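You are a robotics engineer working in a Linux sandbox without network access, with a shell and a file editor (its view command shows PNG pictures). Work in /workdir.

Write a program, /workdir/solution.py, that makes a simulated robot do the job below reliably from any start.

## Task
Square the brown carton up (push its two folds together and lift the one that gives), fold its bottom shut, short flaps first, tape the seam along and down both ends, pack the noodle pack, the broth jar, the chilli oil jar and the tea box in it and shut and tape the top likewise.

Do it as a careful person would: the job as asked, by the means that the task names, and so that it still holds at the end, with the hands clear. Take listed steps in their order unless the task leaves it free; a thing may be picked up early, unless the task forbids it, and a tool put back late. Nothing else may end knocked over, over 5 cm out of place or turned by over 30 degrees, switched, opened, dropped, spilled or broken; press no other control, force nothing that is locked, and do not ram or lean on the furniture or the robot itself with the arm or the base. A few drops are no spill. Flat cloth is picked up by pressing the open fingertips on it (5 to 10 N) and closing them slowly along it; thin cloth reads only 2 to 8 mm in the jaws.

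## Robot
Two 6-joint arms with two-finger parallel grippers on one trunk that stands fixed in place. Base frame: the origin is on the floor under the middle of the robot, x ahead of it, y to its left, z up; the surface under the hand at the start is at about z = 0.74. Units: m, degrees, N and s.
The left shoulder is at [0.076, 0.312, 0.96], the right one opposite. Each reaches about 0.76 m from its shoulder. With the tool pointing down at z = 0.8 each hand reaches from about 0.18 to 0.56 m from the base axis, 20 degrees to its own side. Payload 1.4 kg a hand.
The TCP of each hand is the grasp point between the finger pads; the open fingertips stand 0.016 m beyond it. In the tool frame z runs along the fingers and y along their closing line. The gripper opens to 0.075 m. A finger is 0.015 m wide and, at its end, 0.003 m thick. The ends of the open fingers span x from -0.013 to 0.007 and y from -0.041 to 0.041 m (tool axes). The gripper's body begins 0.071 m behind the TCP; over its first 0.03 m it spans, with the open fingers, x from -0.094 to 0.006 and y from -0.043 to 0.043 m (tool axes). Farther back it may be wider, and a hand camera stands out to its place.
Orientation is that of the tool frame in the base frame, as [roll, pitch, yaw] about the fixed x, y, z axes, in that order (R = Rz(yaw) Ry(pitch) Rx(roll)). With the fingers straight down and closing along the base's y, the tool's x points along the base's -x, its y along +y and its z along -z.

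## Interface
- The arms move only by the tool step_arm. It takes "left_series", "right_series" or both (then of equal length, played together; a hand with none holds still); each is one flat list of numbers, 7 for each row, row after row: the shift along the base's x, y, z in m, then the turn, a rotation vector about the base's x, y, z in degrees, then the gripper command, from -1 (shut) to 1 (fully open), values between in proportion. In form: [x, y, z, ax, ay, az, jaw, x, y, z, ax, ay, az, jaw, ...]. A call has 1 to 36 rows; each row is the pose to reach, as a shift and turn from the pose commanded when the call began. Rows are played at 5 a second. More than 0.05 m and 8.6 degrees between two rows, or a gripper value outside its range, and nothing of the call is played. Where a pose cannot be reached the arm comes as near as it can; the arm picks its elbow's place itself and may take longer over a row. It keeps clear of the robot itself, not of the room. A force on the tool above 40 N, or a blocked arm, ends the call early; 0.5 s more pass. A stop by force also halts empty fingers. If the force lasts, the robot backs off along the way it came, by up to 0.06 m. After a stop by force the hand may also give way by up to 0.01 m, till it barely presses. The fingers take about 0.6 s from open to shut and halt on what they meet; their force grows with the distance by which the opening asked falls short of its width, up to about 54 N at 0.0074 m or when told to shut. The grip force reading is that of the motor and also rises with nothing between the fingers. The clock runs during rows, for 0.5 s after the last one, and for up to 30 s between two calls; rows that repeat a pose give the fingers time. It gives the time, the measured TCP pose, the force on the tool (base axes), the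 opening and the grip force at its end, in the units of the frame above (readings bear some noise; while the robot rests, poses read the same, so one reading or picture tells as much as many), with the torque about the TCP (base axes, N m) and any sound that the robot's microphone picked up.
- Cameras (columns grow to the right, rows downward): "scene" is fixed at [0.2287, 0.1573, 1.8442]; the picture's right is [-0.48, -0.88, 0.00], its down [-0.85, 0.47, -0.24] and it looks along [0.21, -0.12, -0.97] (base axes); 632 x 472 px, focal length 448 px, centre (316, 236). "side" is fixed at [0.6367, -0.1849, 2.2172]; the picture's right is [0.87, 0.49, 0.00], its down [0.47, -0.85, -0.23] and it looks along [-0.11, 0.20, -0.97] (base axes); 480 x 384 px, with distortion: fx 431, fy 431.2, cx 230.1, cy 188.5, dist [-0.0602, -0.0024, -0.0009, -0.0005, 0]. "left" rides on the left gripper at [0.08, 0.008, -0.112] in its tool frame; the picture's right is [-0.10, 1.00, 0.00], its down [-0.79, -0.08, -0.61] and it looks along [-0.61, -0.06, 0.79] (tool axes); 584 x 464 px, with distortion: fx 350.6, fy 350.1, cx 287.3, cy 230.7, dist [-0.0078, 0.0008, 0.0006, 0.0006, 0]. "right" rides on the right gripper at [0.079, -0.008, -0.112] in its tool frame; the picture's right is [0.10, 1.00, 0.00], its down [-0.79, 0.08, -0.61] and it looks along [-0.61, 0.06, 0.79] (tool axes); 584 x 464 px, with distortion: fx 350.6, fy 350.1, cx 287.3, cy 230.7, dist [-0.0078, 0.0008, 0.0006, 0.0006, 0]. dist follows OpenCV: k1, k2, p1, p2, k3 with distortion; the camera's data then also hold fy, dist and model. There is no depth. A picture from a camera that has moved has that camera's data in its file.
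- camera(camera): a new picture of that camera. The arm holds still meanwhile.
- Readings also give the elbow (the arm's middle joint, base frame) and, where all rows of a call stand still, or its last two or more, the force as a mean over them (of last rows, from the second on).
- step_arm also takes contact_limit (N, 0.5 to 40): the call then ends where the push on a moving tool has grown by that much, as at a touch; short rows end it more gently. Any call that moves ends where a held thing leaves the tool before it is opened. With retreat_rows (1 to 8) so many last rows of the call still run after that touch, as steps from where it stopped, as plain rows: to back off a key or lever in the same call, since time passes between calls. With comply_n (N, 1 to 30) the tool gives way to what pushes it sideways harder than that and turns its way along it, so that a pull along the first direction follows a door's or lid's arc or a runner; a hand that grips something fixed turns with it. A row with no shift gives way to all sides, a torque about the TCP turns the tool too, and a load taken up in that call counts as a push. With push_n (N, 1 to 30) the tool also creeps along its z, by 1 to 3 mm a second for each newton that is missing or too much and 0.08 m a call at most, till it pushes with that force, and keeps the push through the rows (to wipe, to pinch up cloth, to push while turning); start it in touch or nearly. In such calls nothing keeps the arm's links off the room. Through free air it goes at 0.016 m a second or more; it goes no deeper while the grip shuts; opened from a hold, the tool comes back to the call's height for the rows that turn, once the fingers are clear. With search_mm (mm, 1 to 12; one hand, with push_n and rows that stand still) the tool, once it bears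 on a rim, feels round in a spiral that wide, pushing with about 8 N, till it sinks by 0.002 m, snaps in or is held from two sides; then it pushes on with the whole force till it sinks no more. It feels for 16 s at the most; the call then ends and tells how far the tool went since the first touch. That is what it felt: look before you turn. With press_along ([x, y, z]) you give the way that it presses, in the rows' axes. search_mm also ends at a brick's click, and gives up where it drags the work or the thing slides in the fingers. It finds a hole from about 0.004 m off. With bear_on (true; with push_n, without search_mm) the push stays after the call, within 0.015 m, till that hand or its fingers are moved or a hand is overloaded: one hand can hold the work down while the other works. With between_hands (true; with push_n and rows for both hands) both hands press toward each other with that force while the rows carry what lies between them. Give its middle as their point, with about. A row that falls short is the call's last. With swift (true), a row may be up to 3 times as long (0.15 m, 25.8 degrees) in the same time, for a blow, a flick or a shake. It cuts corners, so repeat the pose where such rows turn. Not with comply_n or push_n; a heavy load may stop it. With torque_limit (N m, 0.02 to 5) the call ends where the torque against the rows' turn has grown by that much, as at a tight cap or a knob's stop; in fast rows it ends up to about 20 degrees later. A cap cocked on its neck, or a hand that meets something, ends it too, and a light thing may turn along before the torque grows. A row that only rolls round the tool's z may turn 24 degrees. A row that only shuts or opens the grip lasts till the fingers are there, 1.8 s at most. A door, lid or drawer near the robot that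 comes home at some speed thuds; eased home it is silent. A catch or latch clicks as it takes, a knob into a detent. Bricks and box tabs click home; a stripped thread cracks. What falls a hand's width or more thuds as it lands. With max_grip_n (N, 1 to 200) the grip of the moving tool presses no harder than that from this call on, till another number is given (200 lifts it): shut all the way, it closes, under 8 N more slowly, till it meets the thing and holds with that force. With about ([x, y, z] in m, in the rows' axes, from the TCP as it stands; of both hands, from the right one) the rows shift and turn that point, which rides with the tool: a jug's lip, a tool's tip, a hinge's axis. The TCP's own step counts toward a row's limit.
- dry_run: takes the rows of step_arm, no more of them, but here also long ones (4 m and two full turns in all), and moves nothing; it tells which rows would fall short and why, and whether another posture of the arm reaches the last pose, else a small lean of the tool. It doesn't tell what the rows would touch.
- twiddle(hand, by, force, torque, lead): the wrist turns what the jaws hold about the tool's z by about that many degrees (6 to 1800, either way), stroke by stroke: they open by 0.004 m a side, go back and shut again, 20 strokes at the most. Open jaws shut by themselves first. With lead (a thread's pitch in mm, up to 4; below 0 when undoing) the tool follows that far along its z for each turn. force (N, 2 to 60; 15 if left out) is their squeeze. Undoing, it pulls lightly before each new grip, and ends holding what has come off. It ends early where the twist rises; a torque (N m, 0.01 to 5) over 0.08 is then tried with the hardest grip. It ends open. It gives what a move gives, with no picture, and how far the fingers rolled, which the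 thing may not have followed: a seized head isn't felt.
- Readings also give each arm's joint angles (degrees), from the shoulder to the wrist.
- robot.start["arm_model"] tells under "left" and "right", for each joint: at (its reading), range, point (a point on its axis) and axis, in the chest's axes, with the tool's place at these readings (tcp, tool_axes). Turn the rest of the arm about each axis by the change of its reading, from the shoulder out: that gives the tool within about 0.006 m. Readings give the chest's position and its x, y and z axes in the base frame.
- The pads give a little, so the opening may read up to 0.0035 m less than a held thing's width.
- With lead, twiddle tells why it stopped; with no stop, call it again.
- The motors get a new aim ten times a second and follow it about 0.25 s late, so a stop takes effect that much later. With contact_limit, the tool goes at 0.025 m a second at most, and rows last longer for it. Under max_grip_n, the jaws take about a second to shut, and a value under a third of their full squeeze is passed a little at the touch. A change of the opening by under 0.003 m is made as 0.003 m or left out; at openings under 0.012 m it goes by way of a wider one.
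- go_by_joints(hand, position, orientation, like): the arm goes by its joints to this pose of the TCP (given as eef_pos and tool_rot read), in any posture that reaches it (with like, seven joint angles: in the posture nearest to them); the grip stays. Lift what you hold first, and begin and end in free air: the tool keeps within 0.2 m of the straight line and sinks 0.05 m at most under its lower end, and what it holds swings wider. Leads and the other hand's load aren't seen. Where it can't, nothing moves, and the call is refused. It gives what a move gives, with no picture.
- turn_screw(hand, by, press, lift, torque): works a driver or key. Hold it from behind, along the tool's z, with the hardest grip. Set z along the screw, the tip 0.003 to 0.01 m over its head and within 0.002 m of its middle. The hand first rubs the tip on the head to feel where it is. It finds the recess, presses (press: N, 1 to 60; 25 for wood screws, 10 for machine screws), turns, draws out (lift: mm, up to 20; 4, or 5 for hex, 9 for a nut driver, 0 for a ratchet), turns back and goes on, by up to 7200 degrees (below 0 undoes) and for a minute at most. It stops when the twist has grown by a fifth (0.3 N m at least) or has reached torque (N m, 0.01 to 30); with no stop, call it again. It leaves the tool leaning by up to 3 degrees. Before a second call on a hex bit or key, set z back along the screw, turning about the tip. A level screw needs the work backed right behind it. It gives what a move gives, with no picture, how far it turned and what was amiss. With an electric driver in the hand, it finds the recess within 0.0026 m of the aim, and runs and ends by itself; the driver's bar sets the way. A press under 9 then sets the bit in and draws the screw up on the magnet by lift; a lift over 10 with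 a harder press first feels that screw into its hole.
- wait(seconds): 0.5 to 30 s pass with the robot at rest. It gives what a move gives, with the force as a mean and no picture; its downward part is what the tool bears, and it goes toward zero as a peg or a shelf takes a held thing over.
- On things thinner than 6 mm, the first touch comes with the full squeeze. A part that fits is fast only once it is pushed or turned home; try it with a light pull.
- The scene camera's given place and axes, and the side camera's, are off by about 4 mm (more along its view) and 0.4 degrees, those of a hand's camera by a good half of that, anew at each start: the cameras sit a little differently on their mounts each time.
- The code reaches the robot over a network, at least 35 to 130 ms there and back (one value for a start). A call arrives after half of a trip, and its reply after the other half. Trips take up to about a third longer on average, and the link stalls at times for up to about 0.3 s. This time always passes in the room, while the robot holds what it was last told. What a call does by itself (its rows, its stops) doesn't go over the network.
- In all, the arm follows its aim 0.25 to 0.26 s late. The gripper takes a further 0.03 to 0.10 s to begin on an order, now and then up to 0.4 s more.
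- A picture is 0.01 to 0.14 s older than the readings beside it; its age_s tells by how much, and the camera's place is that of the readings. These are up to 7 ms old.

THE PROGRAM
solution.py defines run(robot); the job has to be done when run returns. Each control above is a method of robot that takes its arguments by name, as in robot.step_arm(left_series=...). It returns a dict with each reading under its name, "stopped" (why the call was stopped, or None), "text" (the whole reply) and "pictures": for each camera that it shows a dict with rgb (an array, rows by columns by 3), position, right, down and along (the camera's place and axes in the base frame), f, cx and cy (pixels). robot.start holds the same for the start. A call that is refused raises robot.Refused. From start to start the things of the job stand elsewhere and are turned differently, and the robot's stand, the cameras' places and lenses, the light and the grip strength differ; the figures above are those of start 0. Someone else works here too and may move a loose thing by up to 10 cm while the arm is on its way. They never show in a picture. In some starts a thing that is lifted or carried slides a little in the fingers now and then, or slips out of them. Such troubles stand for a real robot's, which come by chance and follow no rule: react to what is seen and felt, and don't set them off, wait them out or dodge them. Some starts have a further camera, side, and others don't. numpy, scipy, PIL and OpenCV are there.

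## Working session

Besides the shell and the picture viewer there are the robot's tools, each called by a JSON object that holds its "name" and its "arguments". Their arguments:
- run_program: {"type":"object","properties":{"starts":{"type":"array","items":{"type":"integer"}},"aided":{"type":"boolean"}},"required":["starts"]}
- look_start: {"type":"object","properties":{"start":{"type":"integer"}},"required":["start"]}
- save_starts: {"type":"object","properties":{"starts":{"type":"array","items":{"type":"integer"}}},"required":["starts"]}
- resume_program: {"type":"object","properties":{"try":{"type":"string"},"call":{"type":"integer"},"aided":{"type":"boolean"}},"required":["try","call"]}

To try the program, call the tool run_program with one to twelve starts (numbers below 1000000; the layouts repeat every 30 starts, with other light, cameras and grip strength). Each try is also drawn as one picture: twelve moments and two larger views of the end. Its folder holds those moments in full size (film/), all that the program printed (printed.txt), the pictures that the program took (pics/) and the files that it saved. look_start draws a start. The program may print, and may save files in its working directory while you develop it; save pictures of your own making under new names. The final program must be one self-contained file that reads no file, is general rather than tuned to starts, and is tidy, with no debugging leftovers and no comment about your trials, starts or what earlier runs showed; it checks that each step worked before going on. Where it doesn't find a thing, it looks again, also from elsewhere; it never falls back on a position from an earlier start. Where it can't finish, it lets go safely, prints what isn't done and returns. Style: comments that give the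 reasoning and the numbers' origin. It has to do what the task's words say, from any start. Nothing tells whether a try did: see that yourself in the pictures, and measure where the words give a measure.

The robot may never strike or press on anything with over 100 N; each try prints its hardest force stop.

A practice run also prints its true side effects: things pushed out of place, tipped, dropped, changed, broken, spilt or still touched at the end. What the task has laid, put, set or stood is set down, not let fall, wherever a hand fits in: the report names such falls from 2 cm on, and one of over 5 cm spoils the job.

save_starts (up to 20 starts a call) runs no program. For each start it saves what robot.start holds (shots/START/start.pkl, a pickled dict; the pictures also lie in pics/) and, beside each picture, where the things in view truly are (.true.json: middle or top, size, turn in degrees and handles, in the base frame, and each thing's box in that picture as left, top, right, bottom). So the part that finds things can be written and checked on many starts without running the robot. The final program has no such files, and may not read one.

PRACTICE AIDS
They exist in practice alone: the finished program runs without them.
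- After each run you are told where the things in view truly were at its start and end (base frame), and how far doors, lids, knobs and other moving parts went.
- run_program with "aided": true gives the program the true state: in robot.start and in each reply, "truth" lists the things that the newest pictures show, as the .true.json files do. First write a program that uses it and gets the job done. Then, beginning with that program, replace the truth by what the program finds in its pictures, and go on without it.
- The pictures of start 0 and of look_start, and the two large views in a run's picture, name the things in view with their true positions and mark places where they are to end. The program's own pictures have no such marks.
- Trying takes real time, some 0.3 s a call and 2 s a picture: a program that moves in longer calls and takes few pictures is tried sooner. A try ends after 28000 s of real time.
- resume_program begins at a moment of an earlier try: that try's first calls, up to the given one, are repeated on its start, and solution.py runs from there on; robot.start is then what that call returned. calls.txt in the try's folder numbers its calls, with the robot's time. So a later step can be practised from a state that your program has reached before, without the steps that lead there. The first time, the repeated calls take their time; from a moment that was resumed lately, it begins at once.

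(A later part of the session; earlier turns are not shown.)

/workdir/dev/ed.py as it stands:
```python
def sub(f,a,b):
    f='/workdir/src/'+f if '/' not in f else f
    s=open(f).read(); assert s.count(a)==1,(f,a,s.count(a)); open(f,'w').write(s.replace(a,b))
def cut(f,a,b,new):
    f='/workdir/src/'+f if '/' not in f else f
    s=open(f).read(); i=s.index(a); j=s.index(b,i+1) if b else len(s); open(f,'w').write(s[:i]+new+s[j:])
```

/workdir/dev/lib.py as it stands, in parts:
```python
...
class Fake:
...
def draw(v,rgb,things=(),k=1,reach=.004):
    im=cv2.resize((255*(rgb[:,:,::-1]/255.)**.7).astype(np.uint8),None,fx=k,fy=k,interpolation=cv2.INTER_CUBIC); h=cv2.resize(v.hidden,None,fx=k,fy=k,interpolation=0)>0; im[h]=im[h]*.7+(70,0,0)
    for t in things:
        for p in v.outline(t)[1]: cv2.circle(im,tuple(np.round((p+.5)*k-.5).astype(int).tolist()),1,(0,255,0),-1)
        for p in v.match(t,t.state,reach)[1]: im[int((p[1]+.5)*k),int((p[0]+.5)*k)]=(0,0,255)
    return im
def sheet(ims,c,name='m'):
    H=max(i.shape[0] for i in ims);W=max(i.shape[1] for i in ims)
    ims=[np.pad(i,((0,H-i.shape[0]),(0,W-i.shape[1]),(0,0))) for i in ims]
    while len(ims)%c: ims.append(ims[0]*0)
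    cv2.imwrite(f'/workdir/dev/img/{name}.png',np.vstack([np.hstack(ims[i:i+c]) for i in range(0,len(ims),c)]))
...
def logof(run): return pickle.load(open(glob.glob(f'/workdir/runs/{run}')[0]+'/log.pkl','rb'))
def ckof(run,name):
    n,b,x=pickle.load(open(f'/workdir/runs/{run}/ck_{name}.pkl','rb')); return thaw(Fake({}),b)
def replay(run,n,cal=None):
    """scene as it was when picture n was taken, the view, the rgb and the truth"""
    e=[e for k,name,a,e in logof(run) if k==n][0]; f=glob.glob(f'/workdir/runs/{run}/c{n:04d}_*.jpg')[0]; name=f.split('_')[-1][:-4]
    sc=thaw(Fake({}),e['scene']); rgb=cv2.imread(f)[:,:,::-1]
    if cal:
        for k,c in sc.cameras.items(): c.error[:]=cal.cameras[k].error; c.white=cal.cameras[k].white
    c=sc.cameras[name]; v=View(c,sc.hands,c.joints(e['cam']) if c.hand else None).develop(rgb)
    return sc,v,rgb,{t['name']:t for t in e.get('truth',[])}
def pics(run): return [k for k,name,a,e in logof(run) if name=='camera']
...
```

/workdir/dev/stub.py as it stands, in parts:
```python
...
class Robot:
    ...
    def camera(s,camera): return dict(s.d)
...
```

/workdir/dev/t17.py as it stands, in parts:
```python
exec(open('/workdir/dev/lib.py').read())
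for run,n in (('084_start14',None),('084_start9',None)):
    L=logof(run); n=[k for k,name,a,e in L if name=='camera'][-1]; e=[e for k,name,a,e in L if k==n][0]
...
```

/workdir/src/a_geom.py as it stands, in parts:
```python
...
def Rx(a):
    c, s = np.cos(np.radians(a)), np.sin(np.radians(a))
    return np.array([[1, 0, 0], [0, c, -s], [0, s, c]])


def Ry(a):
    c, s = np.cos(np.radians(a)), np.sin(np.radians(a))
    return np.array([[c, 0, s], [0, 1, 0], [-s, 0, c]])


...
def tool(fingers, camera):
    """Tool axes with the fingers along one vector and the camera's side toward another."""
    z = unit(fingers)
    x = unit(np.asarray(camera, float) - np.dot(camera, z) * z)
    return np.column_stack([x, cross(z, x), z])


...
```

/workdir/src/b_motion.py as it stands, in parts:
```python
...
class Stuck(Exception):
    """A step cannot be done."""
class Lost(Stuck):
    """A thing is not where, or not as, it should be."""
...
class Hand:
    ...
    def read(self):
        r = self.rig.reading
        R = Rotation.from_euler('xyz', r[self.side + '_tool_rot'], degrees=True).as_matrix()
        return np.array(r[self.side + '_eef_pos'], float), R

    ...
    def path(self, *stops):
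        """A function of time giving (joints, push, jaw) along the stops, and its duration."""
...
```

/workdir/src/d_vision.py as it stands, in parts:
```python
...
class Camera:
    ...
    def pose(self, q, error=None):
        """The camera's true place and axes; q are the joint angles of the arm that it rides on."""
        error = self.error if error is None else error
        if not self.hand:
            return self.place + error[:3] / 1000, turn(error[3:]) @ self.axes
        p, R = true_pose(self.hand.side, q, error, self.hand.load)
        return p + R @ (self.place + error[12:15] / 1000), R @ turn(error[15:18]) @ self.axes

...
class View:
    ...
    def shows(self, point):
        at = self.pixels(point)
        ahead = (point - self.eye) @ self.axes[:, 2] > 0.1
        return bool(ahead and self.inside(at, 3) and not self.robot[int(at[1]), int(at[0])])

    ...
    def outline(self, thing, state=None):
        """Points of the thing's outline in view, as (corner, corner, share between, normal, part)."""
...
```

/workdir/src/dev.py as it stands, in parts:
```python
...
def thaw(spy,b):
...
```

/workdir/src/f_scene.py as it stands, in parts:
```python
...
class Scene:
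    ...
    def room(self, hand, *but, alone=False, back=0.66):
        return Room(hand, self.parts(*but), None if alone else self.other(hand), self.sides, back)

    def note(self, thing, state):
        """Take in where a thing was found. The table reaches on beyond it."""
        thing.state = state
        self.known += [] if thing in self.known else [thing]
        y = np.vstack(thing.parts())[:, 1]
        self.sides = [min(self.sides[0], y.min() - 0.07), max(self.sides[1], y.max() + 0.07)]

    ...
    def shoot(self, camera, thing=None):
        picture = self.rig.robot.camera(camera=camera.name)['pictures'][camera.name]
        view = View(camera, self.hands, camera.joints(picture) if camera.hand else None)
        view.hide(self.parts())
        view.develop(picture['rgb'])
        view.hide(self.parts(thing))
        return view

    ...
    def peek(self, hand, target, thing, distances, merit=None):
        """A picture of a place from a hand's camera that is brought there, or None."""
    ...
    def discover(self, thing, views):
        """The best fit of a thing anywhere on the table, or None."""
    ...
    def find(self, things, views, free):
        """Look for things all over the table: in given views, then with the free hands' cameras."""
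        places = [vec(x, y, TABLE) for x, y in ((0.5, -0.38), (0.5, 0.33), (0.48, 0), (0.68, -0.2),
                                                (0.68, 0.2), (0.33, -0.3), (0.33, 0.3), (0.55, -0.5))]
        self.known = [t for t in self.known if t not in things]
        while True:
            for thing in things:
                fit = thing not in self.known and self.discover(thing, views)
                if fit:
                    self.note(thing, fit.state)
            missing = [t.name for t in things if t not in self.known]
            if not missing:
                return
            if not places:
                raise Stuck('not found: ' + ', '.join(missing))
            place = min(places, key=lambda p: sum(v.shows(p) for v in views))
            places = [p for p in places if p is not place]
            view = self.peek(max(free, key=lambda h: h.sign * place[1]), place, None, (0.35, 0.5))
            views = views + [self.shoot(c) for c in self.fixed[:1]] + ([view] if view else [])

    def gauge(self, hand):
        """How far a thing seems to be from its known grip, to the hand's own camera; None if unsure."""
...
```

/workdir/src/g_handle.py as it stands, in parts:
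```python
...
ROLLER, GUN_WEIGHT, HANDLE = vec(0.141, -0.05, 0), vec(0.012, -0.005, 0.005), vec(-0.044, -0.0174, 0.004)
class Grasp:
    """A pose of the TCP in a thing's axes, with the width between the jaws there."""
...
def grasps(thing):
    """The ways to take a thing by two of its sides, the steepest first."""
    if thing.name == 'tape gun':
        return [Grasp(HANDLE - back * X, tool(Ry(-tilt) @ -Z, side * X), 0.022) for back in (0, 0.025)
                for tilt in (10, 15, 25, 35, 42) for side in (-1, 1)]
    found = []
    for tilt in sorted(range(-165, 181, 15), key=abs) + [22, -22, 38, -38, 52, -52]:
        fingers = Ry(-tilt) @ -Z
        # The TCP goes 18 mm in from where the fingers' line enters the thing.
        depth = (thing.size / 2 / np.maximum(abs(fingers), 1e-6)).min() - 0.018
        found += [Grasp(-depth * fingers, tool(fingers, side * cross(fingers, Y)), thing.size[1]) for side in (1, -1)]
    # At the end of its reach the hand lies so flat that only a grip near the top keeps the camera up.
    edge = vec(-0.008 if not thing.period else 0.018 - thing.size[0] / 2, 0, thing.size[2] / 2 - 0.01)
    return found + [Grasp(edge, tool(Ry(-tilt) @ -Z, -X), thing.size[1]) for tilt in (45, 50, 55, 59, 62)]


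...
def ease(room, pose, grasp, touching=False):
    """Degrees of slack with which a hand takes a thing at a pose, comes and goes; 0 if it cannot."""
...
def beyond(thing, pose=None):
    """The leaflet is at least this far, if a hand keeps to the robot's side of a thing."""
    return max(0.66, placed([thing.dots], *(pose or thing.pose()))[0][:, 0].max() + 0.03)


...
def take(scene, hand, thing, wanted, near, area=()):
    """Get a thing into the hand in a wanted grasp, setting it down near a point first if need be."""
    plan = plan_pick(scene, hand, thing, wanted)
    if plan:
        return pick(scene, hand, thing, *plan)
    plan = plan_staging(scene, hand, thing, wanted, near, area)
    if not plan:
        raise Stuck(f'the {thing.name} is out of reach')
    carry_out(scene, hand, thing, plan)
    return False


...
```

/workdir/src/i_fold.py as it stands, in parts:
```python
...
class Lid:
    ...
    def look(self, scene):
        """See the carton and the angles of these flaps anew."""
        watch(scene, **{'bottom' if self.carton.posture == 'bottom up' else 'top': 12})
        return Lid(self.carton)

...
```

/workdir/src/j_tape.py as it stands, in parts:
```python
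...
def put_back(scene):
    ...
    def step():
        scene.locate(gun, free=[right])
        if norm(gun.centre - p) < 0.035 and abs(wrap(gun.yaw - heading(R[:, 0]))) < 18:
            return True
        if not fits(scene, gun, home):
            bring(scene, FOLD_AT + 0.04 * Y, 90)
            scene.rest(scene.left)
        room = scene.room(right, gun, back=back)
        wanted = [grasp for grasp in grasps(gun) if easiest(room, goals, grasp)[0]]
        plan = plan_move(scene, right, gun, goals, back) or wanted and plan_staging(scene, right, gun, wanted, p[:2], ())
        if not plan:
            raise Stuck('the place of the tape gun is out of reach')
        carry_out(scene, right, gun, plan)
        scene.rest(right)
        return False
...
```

```bash
cd /workdir && cat src/d_vision.py | sed -n 1,260p; python3 - <<'EOF'
exec(open('/workdir/dev/lib.py').read())
ims=[]
for n in (2,3,46,47):
    sc,v,rgb,T=replay('084_start14',n); s2=ckof('084_start14','survey')
    ims.append(draw(v,rgb,[s2.gun]))
sheet(ims[2:],2)
EOF
```

```text
# ---------------------------------------------------------------- seeing

FIXED_SPREAD = vec(5, 5, 8, 0.4, 0.4, 0.4)      # a fixed camera's error, in mm and degrees
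NAMES = list(COLOUR)


def frame_of(picture):
    axes = np.column_stack([picture['right'], picture['down'], picture['along']])
    u, _, v = np.linalg.svd(axes)
    return np.array(picture['position'], float), u @ v


class Camera:
    """A camera with its lens, its colour cast and the error of its given place."""

    def __init__(self, name, picture, hand):
        self.name, self.hand, self.white = name, hand, None
        self.size = picture['rgb'].shape[1::-1]
        self.focal = vec(picture['f'], picture.get('fy', picture['f']))
        self.middle = vec(picture['cx'], picture['cy'])
        self.dist = picture.get('dist', np.zeros(5))
        self.place, self.axes = frame_of(picture)
        if hand:
            p, R = hand.read
            self.place, self.axes = R.T @ (self.place - p), R.T @ self.axes
        self.error = hand.error if hand else np.zeros(6)
        self.spread = ARM_SPREAD if hand else FIXED_SPREAD

    def pose(self, q, error=None):
        """The camera's true place and axes; q are the joint angles of the arm that it rides on."""
        error = self.error if error is None else error
        if not self.hand:
            return self.place + error[:3] / 1000, turn(error[3:]) @ self.axes
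        p, R = true_pose(self.hand.side, q, error, self.hand.load)
        return p + R @ (self.place + error[12:15] / 1000), R @ turn(error[15:18]) @ self.axes

    def joints(self, picture):
        """The joint angles at which a hand camera's picture was taken."""
        place, axes = frame_of(picture)
        R = axes @ self.axes.T
        return ik(self.hand.side, place - R @ self.place, R)


class View:
    """What a camera sees from where it is, or would see: without a picture it has no colours."""

    def __init__(self, camera, arms, q=None):
        self.camera, self.colour, self.names = camera, None, None
        self.q = camera.hand.measured if camera.hand and q is None else q
        self.eye, self.axes = camera.pose(self.q)
        self.robot = np.zeros(camera.size[::-1], np.uint8)
        for hand in arms:
            own = hand is camera.hand
            q = self.q if own else hand.measured
            p, R = hand.pose(q)
            parts = gripper(hand.width)[:6 if own else None]
            if hand.held:
                parts += placed(hand.held.shape, *hand.held.grip)
            # An arm not yet calibrated is up to 2 cm from where it is thought to be.
            margin = 0.002 if own else 0.006 if hand.error.any() else 0.02
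            self.paint(self.robot, placed(parts, p, R), margin)
            for centre, radius in zip(*limbs(hand.side, q + hand.error[:6])):
                depth = (centre - self.eye) @ self.axes[:, 2]
                if depth > max(0.06, 0.55 * norm(centre - self.eye)):
                    size = camera.focal[0] * (radius + margin) * norm(centre - self.eye) / depth ** 2
                    cv2.circle(self.robot, tuple(self.pixels(centre).astype(int).tolist()), int(size), 1, -1)
        self.hidden = self.robot

    def pixels(self, points, pose=None):
        eye, axes = pose or (self.eye, self.axes)
        d = (points - eye) @ axes
        depth = np.maximum(d[..., 2], 0.02)
        x, y = d[..., 0] / depth, d[..., 1] / depth
        k1, k2, p1, p2, k3 = self.camera.dist
        r = np.minimum(x * x + y * y, 2)
        gain = 1 + r * (k1 + r * (k2 + r * k3))
        bent = np.stack([x * gain + 2 * p1 * x * y + p2 * (r + 2 * x * x),
                         y * gain + p1 * (r + 2 * y * y) + 2 * p2 * x * y], -1)
        return np.clip(bent * self.camera.focal + self.camera.middle, -9999, 9999)

    def inside(self, pixels, border=0):
        return ((pixels >= border) & (pixels <= np.array(self.camera.size) - 1 - border)).all(-1)

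    def shows(self, point):
        at = self.pixels(point)
        ahead = (point - self.eye) @ self.axes[:, 2] > 0.1
        return bool(ahead and self.inside(at, 3) and not self.robot[int(at[1]), int(at[0])])

    def worth(self, thing, state=None):
        """Grows with the share of a thing's outline that is in view, and with its nearness."""
        return self.outline(thing, state)[2] * np.sqrt(self.scale(thing.pose(state)[0]))

    def scale(self, point):
        """Pixels for each m at a point."""
        return self.camera.focal[0] / max(0.05, (point - self.eye) @ self.axes[:, 2])

    def paint(self, mask, parts, margin):
        for part in parts:
            part = part[(part - self.eye) @ self.axes[:, 2] > 0.03]
            if len(part) > 2:
                hull = cv2.convexHull(self.pixels(part).astype(np.int32))
                cv2.fillConvexPoly(mask, hull, 1)
                cv2.polylines(mask, [hull], True, 1, max(1, int(2 * margin * self.scale(part.mean(0)))))

    def hide(self, parts):
        """Leave out, besides the robot, where other things are: they hide or mimic an outline."""
        self.hidden = self.robot.copy()
        self.paint(self.hidden, parts, 0.004)

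    def develop(self, rgb):
        """Turn the picture into colours against the table, and name each pixel's colour."""
        logs = np.log(cv2.GaussianBlur(rgb.astype(np.float32), (0, 0), 0.7) + 2)
        colour = np.dstack([logs[..., 0] - logs[..., 1], logs[..., 1] - logs[..., 2], logs.mean(2)])
        white = self.camera.white
        if white is None:
            at = self.pixels(block(np.linspace(0.26, 0.7, 60), np.linspace(-0.5, 0.5, 130), (TABLE,)))
            columns, rows = at[self.inside(at)].astype(int).T
            table = colour[rows, columns][self.hidden[rows, columns] == 0]
            if len(table) < 300:
                table = colour.reshape(-1, 3)
            else:
                # The table is the bluer part of what is there, for card is brown.
                table = table[table[:, 0] + table[:, 1] <= np.percentile(table[:, 0] + table[:, 1], 30) + 0.12]
                self.camera.white = np.median(table, 0)
            white = np.median(table, 0)
        self.colour = (colour - white).astype(np.float32)
        # Shade changes brightness far more than hue, so brightness counts a third.
        shades = np.float32([shade for _, shade in SHADES])
        weighted = shades * np.float32([1, 1, 0.09])
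        nearest = (self.colour @ weighted.T - (shades * weighted).sum(1) / 2).argmax(2)
        self.names = np.uint8([NAMES.index(name) for name, _ in SHADES])[nearest]
        return self

    def outline(self, thing, state=None):
        """Points of the thing's outline in view, as (corner, corner, share between, normal, part)."""
        parts = thing.parts(state)
        filled = np.zeros(2 * np.array(self.robot.shape), np.uint8)
        rows, first, step = [], 0, max(2.5, 0.005 * self.scale(parts[0].mean(0)))
        for k, part in enumerate(parts):
            at = self.pixels(part)
            hull = cv2.convexHull(at.astype(np.float32), returnPoints=False)[:, 0]
            cv2.fillConvexPoly(filled, np.round(at[hull] * 32 + 8).astype(np.int32), 1, shift=4)
            left = step / 2
            for i, j in zip(hull, np.roll(hull, -1)) if thing.colours[k] else ():
                d = at[j] - at[i]
                length = min(norm(d), 1000) + 1e-9
                rows += [(first + i, first + j, t / length, d[1] / length, -d[0] / length, k)
                         for t in np.arange(left, length, step)]
                left = (left - length) % step
            first += len(part)
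        rows = np.array(rows).reshape(-1, 6)
        at = self.pixels(self.points(rows, np.vstack(parts)))
        outer = np.ones(len(rows), bool)
        for distance in (1.2, 4):
            near = np.clip(np.round((at + distance * rows[:, 3:5]) * 2 + 0.5).astype(int), 0,
                           np.array(filled.shape[::-1]) - 1)
            outer &= filled[near[:, 1], near[:, 0]] == 0
        inside = self.inside(at, 5)
        total = (outer | ~inside).sum()
        rows, at = rows[outer & inside], at[outer & inside]
        free = self.hidden[at[:, 1].astype(int), at[:, 0].astype(int)] == 0
        return rows[free], at[free], free.sum() / max(total, 1)

    @staticmethod
    def points(rows, corners):
        share = rows[:, 2:3]
        return corners[rows[:, 0].astype(int)] * (1 - share) + corners[rows[:, 1].astype(int)] * share

    def match(self, thing, state, reach):
        """Outline points with the edges, where the thing's colour ends, within reach (m) of them."""
        rows, at, _ = self.outline(thing, state)
        if not len(rows):
            return rows, at, 0
        reach = int(np.clip(reach * self.scale(thing.pose(state)[0]), 3, 40))
        along = np.arange(-reach - 4, reach + 4.1, 0.5)
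        line = (at[:, None] + along[None, :, None] * rows[:, None, 3:5]).astype(np.float32)
        colour = cv2.remap(self.colour, line[..., 0], line[..., 1], cv2.INTER_LINEAR,
                           borderMode=cv2.BORDER_REPLICATE)
        hidden = np.cumsum(cv2.remap(self.hidden, line[..., 0], line[..., 1], cv2.INTER_NEAREST,
                                     borderValue=1), 1)
        hue = np.array([COLOUR[thing.colours[int(k)]][:2] for k in rows[:, 5]])[:, None]
        strength = (hue ** 2).sum(2)
        # Black has no hue, and where it mirrors the light it is not much darker than what is beside it.
        darkness = colour[..., 2].max(1, keepdims=True).clip(max=0.1) - colour[..., 2]
        own = (colour[..., :2] * hue).sum(2) / np.maximum(strength, 1e-6)
        if 'black' in thing.colours:
            own = np.maximum(own, 1.6 * darkness - 0.15)
        total = np.cumsum(np.clip(own, 0, 1), 1)
        k = np.arange(8, len(along) - 8)
        inner, outer = (total[:, k - 2] - total[:, k - 8]) / 6, (total[:, k + 8] - total[:, k + 2]) / 6
        sharpness = (2 * total[:, k] - total[:, k - 4] - total[:, k + 4]) / 4
        edge = (inner - outer > 0.25) & (outer < 0.36 * inner) & (hidden[:, k + 8] == hidden[:, k - 8])
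        best = np.where(edge, sharpness - 0.3 * abs(along[k]) / reach, -9).argmax(1)
        n = np.arange(len(rows))
        # The mean over the step tells where it is, to a fraction of a pixel.
        mean = (total[n, k[best] + 4] - total[n, k[best] - 4]) / 8
        share = np.clip((mean - outer[n, best]) / np.maximum((inner - outer)[n, best], 0.1), 0, 1)
        found = at + (along[k[best]] + 0.25 + 4 * (share - 0.5))[:, None] * rows[:, 3:5]
        clear = hidden[:, len(along) // 2 + 8] == hidden[:, len(along) // 2 - 8]
        return rows[edge[n, best]], found[edge[n, best]], (clear | edge[n, best]).sum()

    def laid(self, grid, height):
        """The pixels' colour names on a level plane, and where that plane can be seen."""
        points = np.dstack([grid, np.full(grid.shape[:2], height)])
        at = self.pixels(points).astype(np.float32)
        names, hidden = (cv2.remap(m, at[..., 0], at[..., 1], cv2.INTER_NEAREST, borderValue=1)
                         for m in (self.names, self.hidden))
        return names, np.float32((hidden == 0) & ((points - self.eye) @ self.axes[:, 2] > 0.05))

    def misses(self, match, corners, pose=None):
        """Pixels from matched outline points to their edges."""
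        rows, found, _ = match
        return ((self.pixels(self.points(rows, corners), pose) - found) * rows[:, 3:5]).sum(1)


CELL = 0.004
WORKSPACE = ((0.2, 0.86), (-0.64, 0.64))        # what the arms can reach of the table
BARE = [NAMES.index('table'), NAMES.index('glare')]


def cells(x, y):
    return np.stack(np.meshgrid(np.arange(*x, CELL), np.arange(*y, CELL), indexing='ij'), -1)


def blobs(thing, views, count):
    """The places on the table that show a patch of the thing's colours of about its size."""
    grid = cells(*WORKSPACE)
    wanted = [NAMES.index(c) for c in thing.colours if c and c != 'black']
    own, seen = 0, 0
    for view in views:
        names, free = view.laid(grid, TABLE + thing.height / 2)
        own, seen = own + np.isin(names, wanted) * free, seen + free
    share, size = np.float32(own / np.maximum(seen, 1)), thing.size[0] / 4 / CELL
    patch = cv2.GaussianBlur(share, (0, 0), size) - cv2.GaussianBlur(share, (0, 0), 2.5 * size)
    for _ in range(count):
        k = np.unravel_index(patch.argmax(), patch.shape)
        if patch[k] < 0.02:
            return
        yield grid[k]
        patch[np.linalg.norm(grid - grid[k], axis=2) < thing.size[0] / 2 + 0.02] = 0


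def stencils(view, thing, state, height):
    """The thing as a view sees it, cast on a level plane: a mask for each colour, and a rim."""
    parts = thing.parts(state)
    cast = [(p - view.eye) * (height - view.eye[2]) / np.minimum(p[:, 2:] - view.eye[2], -0.02) for p in parts]
    cast = [(view.eye[:2] + c[:, :2] - state[:2] / 1000) / CELL for c in cast]
    half = min(int(max(abs(c).max() for c in cast)) + 6, 110)
    painted = np.zeros((2 * half + 1,) * 2, np.uint8)
    for k in np.argsort([p[:, 2].max() for p in parts]):
        hull = cv2.convexHull(np.round((cast[k][:, ::-1] + half) * 16).astype(np.int32))
        colour = thing.colours[k]
        cv2.fillConvexPoly(painted, hull, NAMES.index(colour) if colour else 99, shift=4)
    whole = np.uint8(painted > 0)
    rim = cv2.dilate(whole, np.ones((11, 11))) - cv2.dilate(whole, np.ones((5, 5)))
    return {int(n): np.float32(painted == n) for n in np.unique(painted) if 0 < n < 99}, np.float32(rim)


def search(thing, views, state, within, yaws):
    """How well (up to 1) the thing's colours match at best near a state, and the state there.
```

View /workdir/dev/img/m.png

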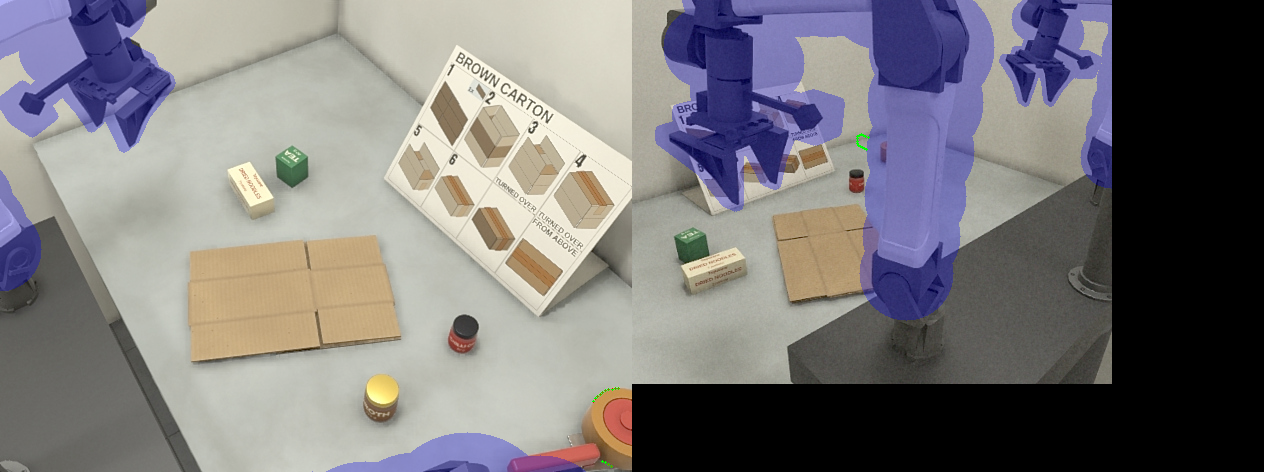

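```bash
cd /workdir && sed -n 260,345p src/d_vision.py; python3 - <<'EOF'
exec(open('/workdir/dev/lib.py').read())
s2=ckof('084_start14','survey'); g=s2.gun
tr=np.r_[715,-348,-22.]
for n in pics('084_start14')[:22]:
    sc,v,rgb,T=replay('084_start14',n,s2); print(n,v.camera.name,round(v.outline(g)[2],2),round(v.outline(g,tr)[2],2),v.shows(g.centre),v.shows(g.pose(tr)[0]))
EOF
```

```text
    """How well (up to 1) the thing's colours match at best near a state, and the state there.

    Each view is laid on the level plane through the thing's middle, where a shift of the thing is
    a shift of its image. Its colours count for it inside its outline, and around it all but the
    bare table counts against it.
    """
    centre, _ = thing.pose(state)
    span = within + thing.size[0] + 0.03
    grid = cells(*[(c - span, c + span) for c in centre[:2]])
    near = np.linalg.norm(grid - centre[:2], axis=2) <= within
    maps = [view.laid(grid, centre[2]) for view in views]

    def summed(image, mask):
        return cv2.filter2D(np.float32(image), -1, mask, borderType=cv2.BORDER_CONSTANT)
    best = (-1.0, state)
    for yaw in yaws:
        trial = np.r_[state[:2], yaw, state[3:]]
        score, seen = 0, 0
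        for view, (names, free) in zip(views, maps):
            masks, rim = stencils(view, thing, trial, centre[2])
            area = sum(m.sum() for m in masks.values()) + 1e-6
            for n, mask in masks.items():
                worth = np.where(names == n, 1, np.where(names == 0, -1, 0.3 * np.isin(names, list(masks))))
                score = score + summed(worth * free, mask) / area
                seen = seen + summed(free, mask) / area
            score = score - summed(~np.isin(names, BARE) * free, rim) / (rim.sum() + 1e-6)
        score = np.where(near, score / np.maximum(seen, 0.7), -1)
        k = np.unravel_index(score.argmax(), score.shape)
        if score[k] > best[0]:
            best = (float(score[k]), np.r_[1000 * grid[k], trial[2:]])
    return best


def robust_fit(blocks, x, rounds=3):
    """Least squares with x held toward 0; all is in units of its spread, and outliers fade out.

    Each block is a function giving misses, with the indices of x that they depend on.
    """
    for _ in range(rounds):
        information, gradient = np.eye(len(x)), x.copy()
        for misses, used in blocks:
            r = misses(x)
            J = np.column_stack([(misses(x + 1e-3 * step) - r) / 1e-3 for step in np.eye(len(x))[used]])
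            # Neighbouring outline points err alike, so four of them count as one.
            weight = 0.25 / (1 + r ** 2)
            information[np.ix_(used, used)] += J.T @ (weight[:, None] * J)
            gradient[used] += J.T @ (weight * r)
        covariance = np.linalg.inv(information)
        x = x - covariance @ gradient
    return x, covariance


class Fit:
    """A thing's state fitted to the edges in some views, and how far to trust it."""

    def __init__(self, thing, views, state, spread, sag=0.003, reaches=(0.016, 0.008, 0.004, 0.003)):
        free, eyes, views = np.flatnonzero(spread), [v.eye for v in views], [copy.copy(v) for v in views]
        # What calibration leaves shifts a whole picture: 2 pixels on a hand, half of one if fixed.
        # A hand may also be lower than it seems, which from a low angle looks like a greater distance.
        drift = np.array([(2, 2, sag) if v.camera.hand else (0.5, 0.5, 0) for v in views])
        x = np.zeros(len(free) + drift.size)

        def changed(x):
            new = state.copy()
            new[free] += x[:len(free)] * spread[free]
            return new

        def drifts(x):
            return x[len(free):].reshape(-1, 3) * drift

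        def misses(x):
            corners = np.vstack(thing.parts(changed(x)))
            return np.concatenate([v.misses(m, corners, (eye - d[2] * Z, v.axes)) + m[0][:, 3:5] @ d[:2]
                                   for v, eye, m, d in zip(views, eyes, matches, drifts(x))]) / noise
        for reach in reaches:
            for v, eye, d in zip(views, eyes, drifts(x)):
                v.eye = eye - d[2] * Z
            matches = [v.match(thing, changed(x), reach) for v in views]
            noise = np.concatenate([np.full(len(m[0]), max(0.7, reach * v.scale(thing.pose(state)[0]) / 5))
                                    for v, m in zip(views, matches)])
            x, covariance = robust_fit([(misses, np.arange(len(x)))], x)
        self.state, self.matches, self.sag = changed(x), matches, drifts(x)[0, 2]
        self.doubt = np.zeros(len(state))
        self.doubt[free] = np.sqrt(np.diag(covariance))[:len(free)] * spread[free]
        self.count = int((abs(misses(x)) < 2).sum())
        self.support = self.count / max(1, sum(m[2] for m in matches))
2 scene 0.1 0.21 False True
3 side 0.36 0.0 False False
5 left 0.32 0.1 True False
7 left 0.0 0.0 False False
9 left 0.0 0.0 False False
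12 left 0.19 0.14 True False
14 left 0.48 0.0 False False
16 left 0.0 0.0 False False
18 left 0.0 0.0 False False
21 left 0.0 0.0 False False
25 right 0.0 0.0 False False
27 right 0.0 0.0 False False
30 right 0.0 0.0 False False
32 right 0.0 0.0 False False
34 right 0.0 0.0 False False
37 right 0.0 0.0 False False
39 right 0.0 0.0 False False
42 right 0.0 0.0 False False
44 scene 0.1 0.21 False True
45 side 0.36 0.0 False False
46 scene 0.1 0.21 False True
47 side 0.36 0.0 False False
```

```bash
cd /workdir && cat > dev/t18.py <<'EOF'
exec(open('/workdir/dev/lib.py').read())
L=logof('084_start9'); e=[e for k,name,a,e in L if name=='camera'][-1]
sc=thaw(Fake({}),e['scene']); g=sc.gun; r=sc.right; sc.known=[g]
old=grasps(g)
neg=[Grasp(HANDLE - 0.025 * X, tool(Ry(-tilt) @ -Z, side * X), 0.022) for tilt in (-10,-25) for side in (-1,1)]
neg2=[Grasp(HANDLE - 0.04 * X, tool(Ry(-tilt) @ -Z, side * X), 0.022) for tilt in (-35,) for side in (-1,1)]
for x,y in ((.4,-.45),(.45,-.4),(.52,-.34),(.56,-.3),(.6,-.25),(.62,-.4),(.66,-.2),(.7,-.35)):
    o=''
    for yaw in range(-180,180,15):
        g.state=np.r_[x*1e3,y*1e3,yaw]; room=sc.room(r,g,back=beyond(g)); P=g.pose()
        rolled=[(P[0],P[1]@Rx(a)) for a in (-15,15)]
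        f=lambda G,ps:any(ease(room,p,x) for x in G for p in ps)
        o+='o' if f(old,[P]) else 'n' if f(neg,[P]) else 'N' if f(neg2,[P]) else 'r' if f(old+neg,rolled) else '.'
    print(x,y,o)
EOF
python3 dev/t18.py
```

```text
0.4 -0.45 oooooooooooonr.........n
0.45 -0.4 ooooooooooooooonnNnn.nnn
0.52 -0.34 nnnnoooooooooooooooonnnn
0.56 -0.3 nnnnnoooooooooooooonnnnn
0.6 -0.25 NNNNnnnooooooooooorrnrNN
0.62 -0.4 ....n.rooooooor...r.....
0.66 -0.2 ........roooooooor......
0.7 -0.35 .......rooooooo.........
```

```bash
cd /workdir && sed -i 's/for tilt in (-10,-25) for side in (-1,1)\]/for tilt,side in ((-10,-1),(-10,1),(-18,-1),(-25,1))]/; s/for tilt in (-35,) for side in (-1,1)/for tilt in (-28,) for side in (-1,)/' dev/t18.py && python3 dev/t18.py; sed -n 1,58p src/c_shapes.py
```

```text
0.4 -0.45 oooooooooooonr.........n
0.45 -0.4 ooooooooooooooonr....nnn
0.52 -0.34 nnnnoooooooooooooooonnnn
0.56 -0.3 nnnnnoooooooooooooonnnnn
0.6 -0.25 ....nnnooooooooooorrNrrr
0.62 -0.4 ....n.rooooooor.........
0.66 -0.2 ........roooooooor......
0.7 -0.35 .......rooooooo.........
# ---------------------------------------------------------------- shapes

TABLE = 0.74
CORNERS = np.array(list(itertools.product((-0.5, 0.5), repeat=3)))


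def slab(centre, a, b, c):
    """The corners of a box with edges a, b and c."""
    return centre + CORNERS @ np.array([a, b, c])


def block(x, y, z):
    """The corners of a box between pairs of coordinates."""
    return np.array(list(itertools.product(x, y, z)), float)


def drum(x, y, z, diameter):
    """The corners of an upright 16-sided prism between a pair of heights."""
    r = diameter / 2 * 1.013        # gives the polygon the circle's area
    return np.array([[x + r * cosd(a), y + r * sind(a), h] for a in np.arange(16) * 22.5 for h in z])


def placed(parts, p, R):
    return [p + part @ R.T for part in parts]


def dots(parts, step):
    """Points all over convex parts, about a step apart, for clearances."""
    found = {}
    for part in parts:
        pairs = np.array(list(itertools.combinations(part, 2)))
        count = int(np.linalg.norm(pairs[:, 1] - pairs[:, 0], axis=1).max() / step) + 2
        for t in np.linspace(0, 1, count)[1:-1]:
            for p in pairs[:, 0] + t * (pairs[:, 1] - pairs[:, 0]):
                found.setdefault(tuple(np.round(p / step)), p)
    return np.vstack([*parts, *found.values()])


def gripper(width):
    """The hand's convex parts in the tool's axes: the fingers' four, its body, motor and camera.

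    Tips and body are as the robot's description gives them; the fingers' taper, the motor and
    the camera's stalk are as the pictures show them.
    """
    parts = []
    for s in (-1, 1):
        def cut(z, back, thick):
            return block((back, 0.007), (s * width / 2, s * (width / 2 + thick)), (z,))
        middle = cut(-0.022, -0.045, 0.015)
        parts += [np.vstack([cut(0.016, -0.013, 0.003), middle]),
                  np.vstack([middle, cut(-0.055, -0.094, 0.034), cut(-0.068, -0.094, 0.034)])]
    return parts + [block((-0.094, 0.006), (-0.043, 0.043), (-0.09, -0.06)),
                    block((-0.074, -0.014), (-0.03, 0.03), (-0.19, -0.09)),
                    block((-0.02, 0.08), (-0.012, 0.012), (-0.134, -0.118)),
                    block((0.07, 0.108), (-0.022, 0.022), (-0.14, -0.104))]


def limbs(side, q):
```

```bash
cd /workdir && python3 - <<'EOF'
import sys; sys.path.insert(0,'/workdir/dev')
from ed import *
sub('g_handle.py','''        return [Grasp(HANDLE - back * X, tool(Ry(-tilt) @ -Z, side * X), 0.022) for back in (0, 0.025)
                for tilt in (10, 15, 25, 35, 42) for side in (-1, 1)]
''','''        ways = list(itertools.product((0, 0.025), (10, 15, 25, 35, 42), (-1, 1)))
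        # Where the handle points away, the hand leans over the roll as far as its body clears it.
        ways += [(0.025, -10, -1), (0.025, -10, 1), (0.025, -25, 1)]
        return [Grasp(HANDLE - back * X, tool(Ry(-tilt) @ -Z, side * X), 0.022) for back, tilt, side in ways]
''')
sub('g_handle.py','''        raise Stuck(f'the {thing.name} is out of reach')''','''        raise Lost(f'the {thing.name} is out of reach')''')
sub('j_tape.py','''raise Stuck('the place of the tape gun is out of reach')''','''raise Lost('the place of the tape gun is out of reach')''')
cut('f_scene.py','        while True:\n            for thing in things','            view = self.peek(max(free','''        for looks in range(12):
            glimpsed = []
            for thing in things:
                fit = thing not in self.known and self.discover(thing, views)
                # A small part of an outline fits other headings too, so it is worth a closer look.
                if fit and (fit.seen > 0.5 or looks > 3 or thing is self.carton):
                    self.note(thing, fit.state)
                elif fit:
                    glimpsed.append(thing.pose(fit.state)[0])
            missing = [t.name for t in things if t not in self.known]
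            if not missing:
                return
            if not places:
                break
            place = min(glimpsed or places, key=lambda p: sum(v.shows(p) for v in views))
            places = [p for p in places if p is not place]
''')
sub('f_scene.py','''            views = views + [self.shoot(c) for c in self.fixed[:1]] + ([view] if view else [])
''','''            views = views + [self.shoot(c) for c in self.fixed[:1]] + ([view] if view else [])
        raise Stuck('not found: ' + ', '.join(missing))
''')
sub('d_vision.py','''        self.support = self.count / max(1, sum(m[2] for m in matches))
''','''        self.support = self.count / max(1, sum(m[2] for m in matches))
        self.seen = max(v.outline(thing, self.state)[2] for v in views)
''')
EOF
W=130 dev/nt 084_start11 tlongs ttaped | sed -E 's/upright (\[[^,]*,[^,]*,[^,]*),[^]]*\]/\1]/; s/ bb=90| fb=90| lb=90| rb=90//g; s/handle \[[^]]*\] tilt [0-9]+//'| head -70
```

```text
084_start11
== tlongs call 579 t=1095 cpu=51
(581) [360, 0, -60] shear 87 in [0.354, 0.003, 0.748] -60.0 bt=48 ft=53 lt
(590) [480, -37, -33] shear 87 in [0.474, -0.036, 0.748] -33.0 bt=48 ft=53
gauge [1.827 0.97 1.941] 0.8305084745762712 49
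(609) [480, -38, -33] shear 87 in [0.474, -0.036, 0.748] -33.0 bt=48 ft=53
gauge [2.266 -0.544 2.82 ] 0.868421052631579 33
(621) [480, -38, -33] shear 87 in [0.474, -0.036, 0.748] -33.0 bt=48
gauge [-1.049 -0.759 0.391] 0.8108108108108109 30
gun e(s,l,z) [0 -6 -7] 
(631) astride |l [0.445 -0.013 0.836] e[-1 3 -1] F[0.6 -0.6 -13.4] w0.0335
(631) [480, -38, -33] shear 87 in [0.474, -0.036, 0.748] -33.0 bt=90 ft=90
-120,-1,-35 F4.5,1.5 R gun e(s,l,z) [-2 -7 -7]  87 in [0.474, -0.036, 0.748] -33.0 bt=90 ft=90 
-119,1,-11 F4.8,2.0 R SNAP gun e(s,l,z) [-2 -7 -7]  87 in [0.474, -0.036, 0.748] -33.0 bt=90 ft
-68,3,22 F0.6,-7.3 R R gun e(s,l,z) [-1 -6 -3]  87 in [0.474, -0.036, 0.748] -33.0 bt=90 ft=90 l
98,-5,12 F0.4,-6.3 R R R gun e(s,l,z) [-6 -9 4]  87 in [0.474, -0.036, 0.748] -33.0 bt=90 ft=90 
129,0,-6 F-6.8,-0.9 R SNAP gun e(s,l,z) [1 -8 2]  87 in [0.474, -0.036, 0.748] -33.0 bt=90 ft=9
(650) [480, -38, -33] shear 87 bt=90 ft=90 lt=90 rt=90 
sight side 1.0
taped False 0.9166666666666666 (651) [480, -38, -33] shear 87 bt=90 ft=90 
(653) [480, -38, -33] shear 87 bt=90 ft=90 lt=90 rt=90 
gauge [1.196 -0.593 3.441] 0.868421052631579 33
(665) [480, -38, -33] shear 87 bt=90 ft=90 lt=90 rt=90 
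gauge [-2.235 -0.71 0.645] 0.7894736842105263 30
gun e(s,l,z) [0 -6 -8] 
(675) astride |l [0.433 -0.007 0.836] e[-14 9 -1] F[4.2 -3. -18.1] w0.0343
(675) [480, -38, -33] shear 87 bt=90 ft=90 lt=90 rt=90
-120,-0,-35 F4.5,1.6 R gun e(s,l,z) [-2 -7 -6]  87 bt=90 ft=90 lt=90 rt=90
-119,1,-8 F4.7,1.3 R SNAP gun e(s,l,z) [-2 -7 -6]  87 bt=90 ft=90 lt=90 rt=90
-64,1,21 F0.4,-7.5 R R R gun e(s,l,z) [-1 -6 -2]  87 bt=90 ft=90 lt=90 rt=90
98,-5,12 F-0.1,-6.5 R R gun e(s,l,z) [-5 -8 5]  87 bt=90 ft=90 lt=90 rt=90
(692) [480, -38, -33] shear 87 bt=90 ft=90 lt=90 rt=90 
sight side 1.0
taped False 0.9166666666666666 (693) [480, -38, -33] shear 87 bt=90 ft=90 
(695) [480, -38, -33] shear 87 bt=90 ft=90 lt=90 rt=90 
gauge [0.921 -0.577 2.681] 0.8918918918918919 33
(706) [480, -38, -33] shear 87 bt=90 ft=90 lt=90 rt=90 
gauge [-1.814 -0.691 0.384] 0.8378378378378378 31
gun e(s,l,z) [1 -4 -5] 
(716) astride |l [0.433 -0.006 0.836] e[-14 10 -1] F[4.1 -3.1 -18.2] w0.0341
(716) [480, -38, -33] shear 87 bt=90 ft=90 lt=90 rt=90
-120,-2,-35 F4.4,1.2 R gun e(s,l,z) [-2 -6 -6]  87 bt=90 ft=90 lt=90 rt=90
-119,1,-10 F4.7,1.8 R gun e(s,l,z) [-3 -6 -5]  87 bt=90 ft=90 lt=90 rt=90
-64,1,20 F0.4,-7.3 R R gun e(s,l,z) [0 -5 -1]  87 bt=90 ft=90 lt=90 rt=90
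99,-6,12 F-0.6,-6.8 R R R gun e(s,l,z) [-5 -8 6]  87 bt=90 ft=90 lt=90 rt=90
128,-3,-6 F-7.2,-1.1 R SNAP gun e(s,l,z) [1 -7 3]  87 bt=90 ft=90 lt=90 rt=90
(734) [480, -38, -33] shear 87 bt=90 ft=90 lt=90 rt=90 
sight side 1.0
taped False 0.9166666666666666 (735) [480, -38, -33] shear 87 bt=90 ft=90 
(737) [480, -38, -33] shear 87 bt=90 ft=90 lt=90 rt=90 
gauge [1.29 -0.506 3.092] 0.8421052631578947 32
(749) [480, -38, -33] shear 87 bt=90 ft=90 lt=90 rt=90 
gauge [-2.22 -0.416 0.779] 0.7567567567567568 28
gun e(s,l,z) [0 -6 -7] 
(760) astride |l [0.435 -0.007 0.836] e[-12 10 -1] F[3.8 -3. -17.8] w0.0343
(760) [480, -38, -33] shear 87 bt=90 ft=90 lt=90 rt=90
-120,0,-35 F4.5,1.6 R gun e(s,l,z) [-2 -6 -7]  87 bt=90 ft=90 lt=90 rt=90
-119,2,-9 F4.8,1.7 R SNAP gun e(s,l,z) [-2 -7 -6]  87 bt=90 ft=90 lt=90 rt=90
-66,3,20 F0.6,-7.0 R R gun e(s,l,z) [0 -5 -2]  87 bt=90 ft=90 lt=90 rt=90
98,-5,12 F0.3,-6.3 R R R gun e(s,l,z) [-5 -8 5]  87 bt=90 ft=90 lt=90 rt=90
128,-1,-7 F-6.3,-0.5 R SNAP gun e(s,l,z) [1 -7 3]  87 bt=90 ft=90 lt=90 rt=90
(778) [480, -38, -33] shear 87 bt=90 ft=90 lt=90 rt=90 
sight side 1.0
taped False 0.9166666666666666 (779) [480, -38, -33] shear 87 bt=90 ft=90 
(781) [480, -38, -33] shear 87 bt=90 ft=90 lt=90 rt=90 
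gauge [1.283 -0.475 2.954] 0.8648648648648649 32
(791) [480, -39, -33] shear 87 bt=90 ft=90 lt=90 rt=90 
gauge [-2.24 -0.735 0.487] 0.8108108108108109 30
gun e(s,l,z) [0 -6 -5] 
(802) astride |l [0.433 -0.005 0.836] e[-14 12 -1] F[4.3 -3.6 -18.7] w0.0346
```

```bash
cd /workdir && cat > dev/tp <<'EOF'
#!/bin/bash
# tp run : one line per taping
for f in /workdir/runs/$1*/notes.txt; do echo -n "$(echo $f | cut -d/ -f4)"; grep -E '^(-?[0-9]+,-?[0-9]+,-?[0-9]+ F|taped|cut|gun e|\([0-9]+\) astride)' $f | sed -E 's/^gun e.*/\n/; s/^\(([0-9]+)\) astride.* e(\[[^]]*\]).*/(\1) \2/; s/ F[-0-9.]+,[-0-9.]+//; s/ gun e\(s,l,z\) \[ *(-?[0-9]+) +(-?[0-9]+) +(-?[0-9]+)\].*/(\2,\3)/; s/ gun -.*//; s/^taped (\w+) (....?).*/=\1 \2/; s/ R/R/g; s/ +/ /g' | tr '\n' ' ' | sed -E 's/  +\(/\n  (/g'; echo; done
EOF
chmod +x dev/tp; dev/tp 084 | cut -c1-260
```

```text
084_start10
  (252) [-4 0 1] -122,1,-57(-1,-7) -120,2,-13R(0,-6) -63,2,22RR(1,-2) 98,-2,15RRRR(1,1) 126,-2,-8R(2,-3) 127,-2,-57R(3,-3) 125,2,-51(3,-4) 124,2,-52(3,-5) 126,8,-47 SNAP(3,-5) cut True =True 1.0  
084_start11
  (263) [-2 3 0] -118,-1,-56(-4,-5) -117,-2,-14R(-4,-5) -63,2,20RR(-3,-1) 100,-4,12RRR(-6,6) 125,-1,-7R(-5,3) 126,-1,-56R(-4,4) 124,2,-49(-4,3) 123,2,-48 SNAP(-4,2) cut True =True 1.0
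  (631) [-1 3 -1] -120,-1,-35R(-7,-7) -119,1,-11R SNAP(-7,-7) -68,3,22RR(-6,-3) 98,-5,12RRR(-9,4) 129,0,-6R SNAP(-8,2) =False 0.91
  (675) [-14 9 -1] -120,-0,-35R(-7,-6) -119,1,-8R SNAP(-7,-6) -64,1,21RRR(-6,-2) 98,-5,12RR(-8,5) =False 0.91
  (716) [-14 10 -1] -120,-2,-35R(-6,-6) -119,1,-10R(-6,-5) -64,1,20RR(-5,-1) 99,-6,12RRR(-8,6) 128,-3,-6R SNAP(-7,3) =False 0.91
  (760) [-12 10 -1] -120,0,-35R(-6,-7) -119,2,-9R SNAP(-7,-6) -66,3,20RR(-5,-2) 98,-5,12RRR(-8,5) 128,-1,-7R SNAP(-7,3) =False 0.91
  (802) [-14 12 -1] -120,-1,-34R(-6,-6) -119,0,-9R(-6,-6) -65,1,20RR(-6,-2) 98,-4,12RRR(-8,5) 128,-1,-6R SNAP(-7,3) =False 0.91
  (847) [-11 8 -1] -120,-1,-34R(-6,-6) -119,0,-10R(-7,-6) -65,2,20RR(-5,-2) 98,-6,12RRR(-8,5) 128,-1,-6R(-7,3) 128,-2,-40R(-6,4) 127,2,-36R(-7,2) 126,2,-35 SNAP(-6,2) cut True =True 1.0  
084_start14
084_start4
  (250) [-5 1 -1] -122,-0,-56(7,-4) -121,0,-16R(7,-4) -69,2,20RR(8,-1) 96,-3,16RRRR(6,0) 124,-2,-9R(7,-4) 124,1,-56R(7,-3) 123,4,-51(8,-4) 122,4,-51(8,-4) 124,6,-47 SNAP(8,-4) cut True =True 1.0
  (606) [-4 3 -1] -121,0,-37R(5,0) -120,-3,-16R(4,0) -66,-0,16RR(6,2) 93,-4,14RRR(4,2) 122,-3,-7R(5,-3) 123,0,-40RR SNAP(5,-1) 122,4,-36R SNAP(5,-2) cut True =True 1.0  
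084_start6
  (258) [-1 1 0] -123,1,-57(-1,-1) -122,1,-14R(-1,-1) -60,-1,17RR(1,3) 94,-6,16RRRR(-1,2) 120,-6,-9R(1,-4) 121,-2,-57R(1,-2) 118,2,-53(0,-2) 117,0,-53 SNAP(1,-2) cut True =True 1.0
  (630) [ 2 15 -2] =False 0.75
  (666) [ 2 17 -2] =False 0.91
  (711) [ 2 17 -2] =False 0.91
  (759) [ 0 17 -2] =False 0.75
  (793) [ 1 16 -2] =False 0.91
  (836) [ 3 16 -2] =False 0.91
  (869) [ 2 16 -2] =False 0.91 
084_start7
084_start8
  (244) [ 0 2 -1] -126,3,-54(-2,-5) -126,2,-15R(-1,-5) -68,4,20RR SNAP(1,-1) =False 0.41
  (285) [-9 7 -1] -127,1,-55(-1,-6) -127,-0,-13R(-1,-6) -67,4,22RR(1,-3) 96,-4,19RRRR(1,-3) 120,-6,-7R(2,-7) 120,-1,-54R(1,-6) 119,0,-51(2,-7) 117,1,-52 SNAP(2,-7) cut True =True 1.0
  (669) [-4 5 -2] -124,0,-35RR(-2,-7) -123,-1,-12R SNAP(-1,-7) -69,3,22RR(0,-4) 94,-2,19RRR(1,-3) 125,-4,-7R(1,-7) 125,-2,-39RR SNAP(1,-7) 124,2,-34RRR SNAP(2,-8) cut True =True 1.0  
084_start9
  (297) [-5 2 -1] -124,0,-58(8,-2) -124,2,-11R(8,-3) -64,0,18RRR(10,1) 94,-4,17RRRR(7,1) 120,-5,-8R(8,-5) 120,0,-55R(8,-4) 118,1,-49(9,-4) 117,2,-50(9,-4) 118,7,-45 SNAP(9,-3) cut True =True 1.0
  (694) [-2 9 -2] -124,-0,-35(6,0) -123,-1,-17(6,0) =False 0.75 
```

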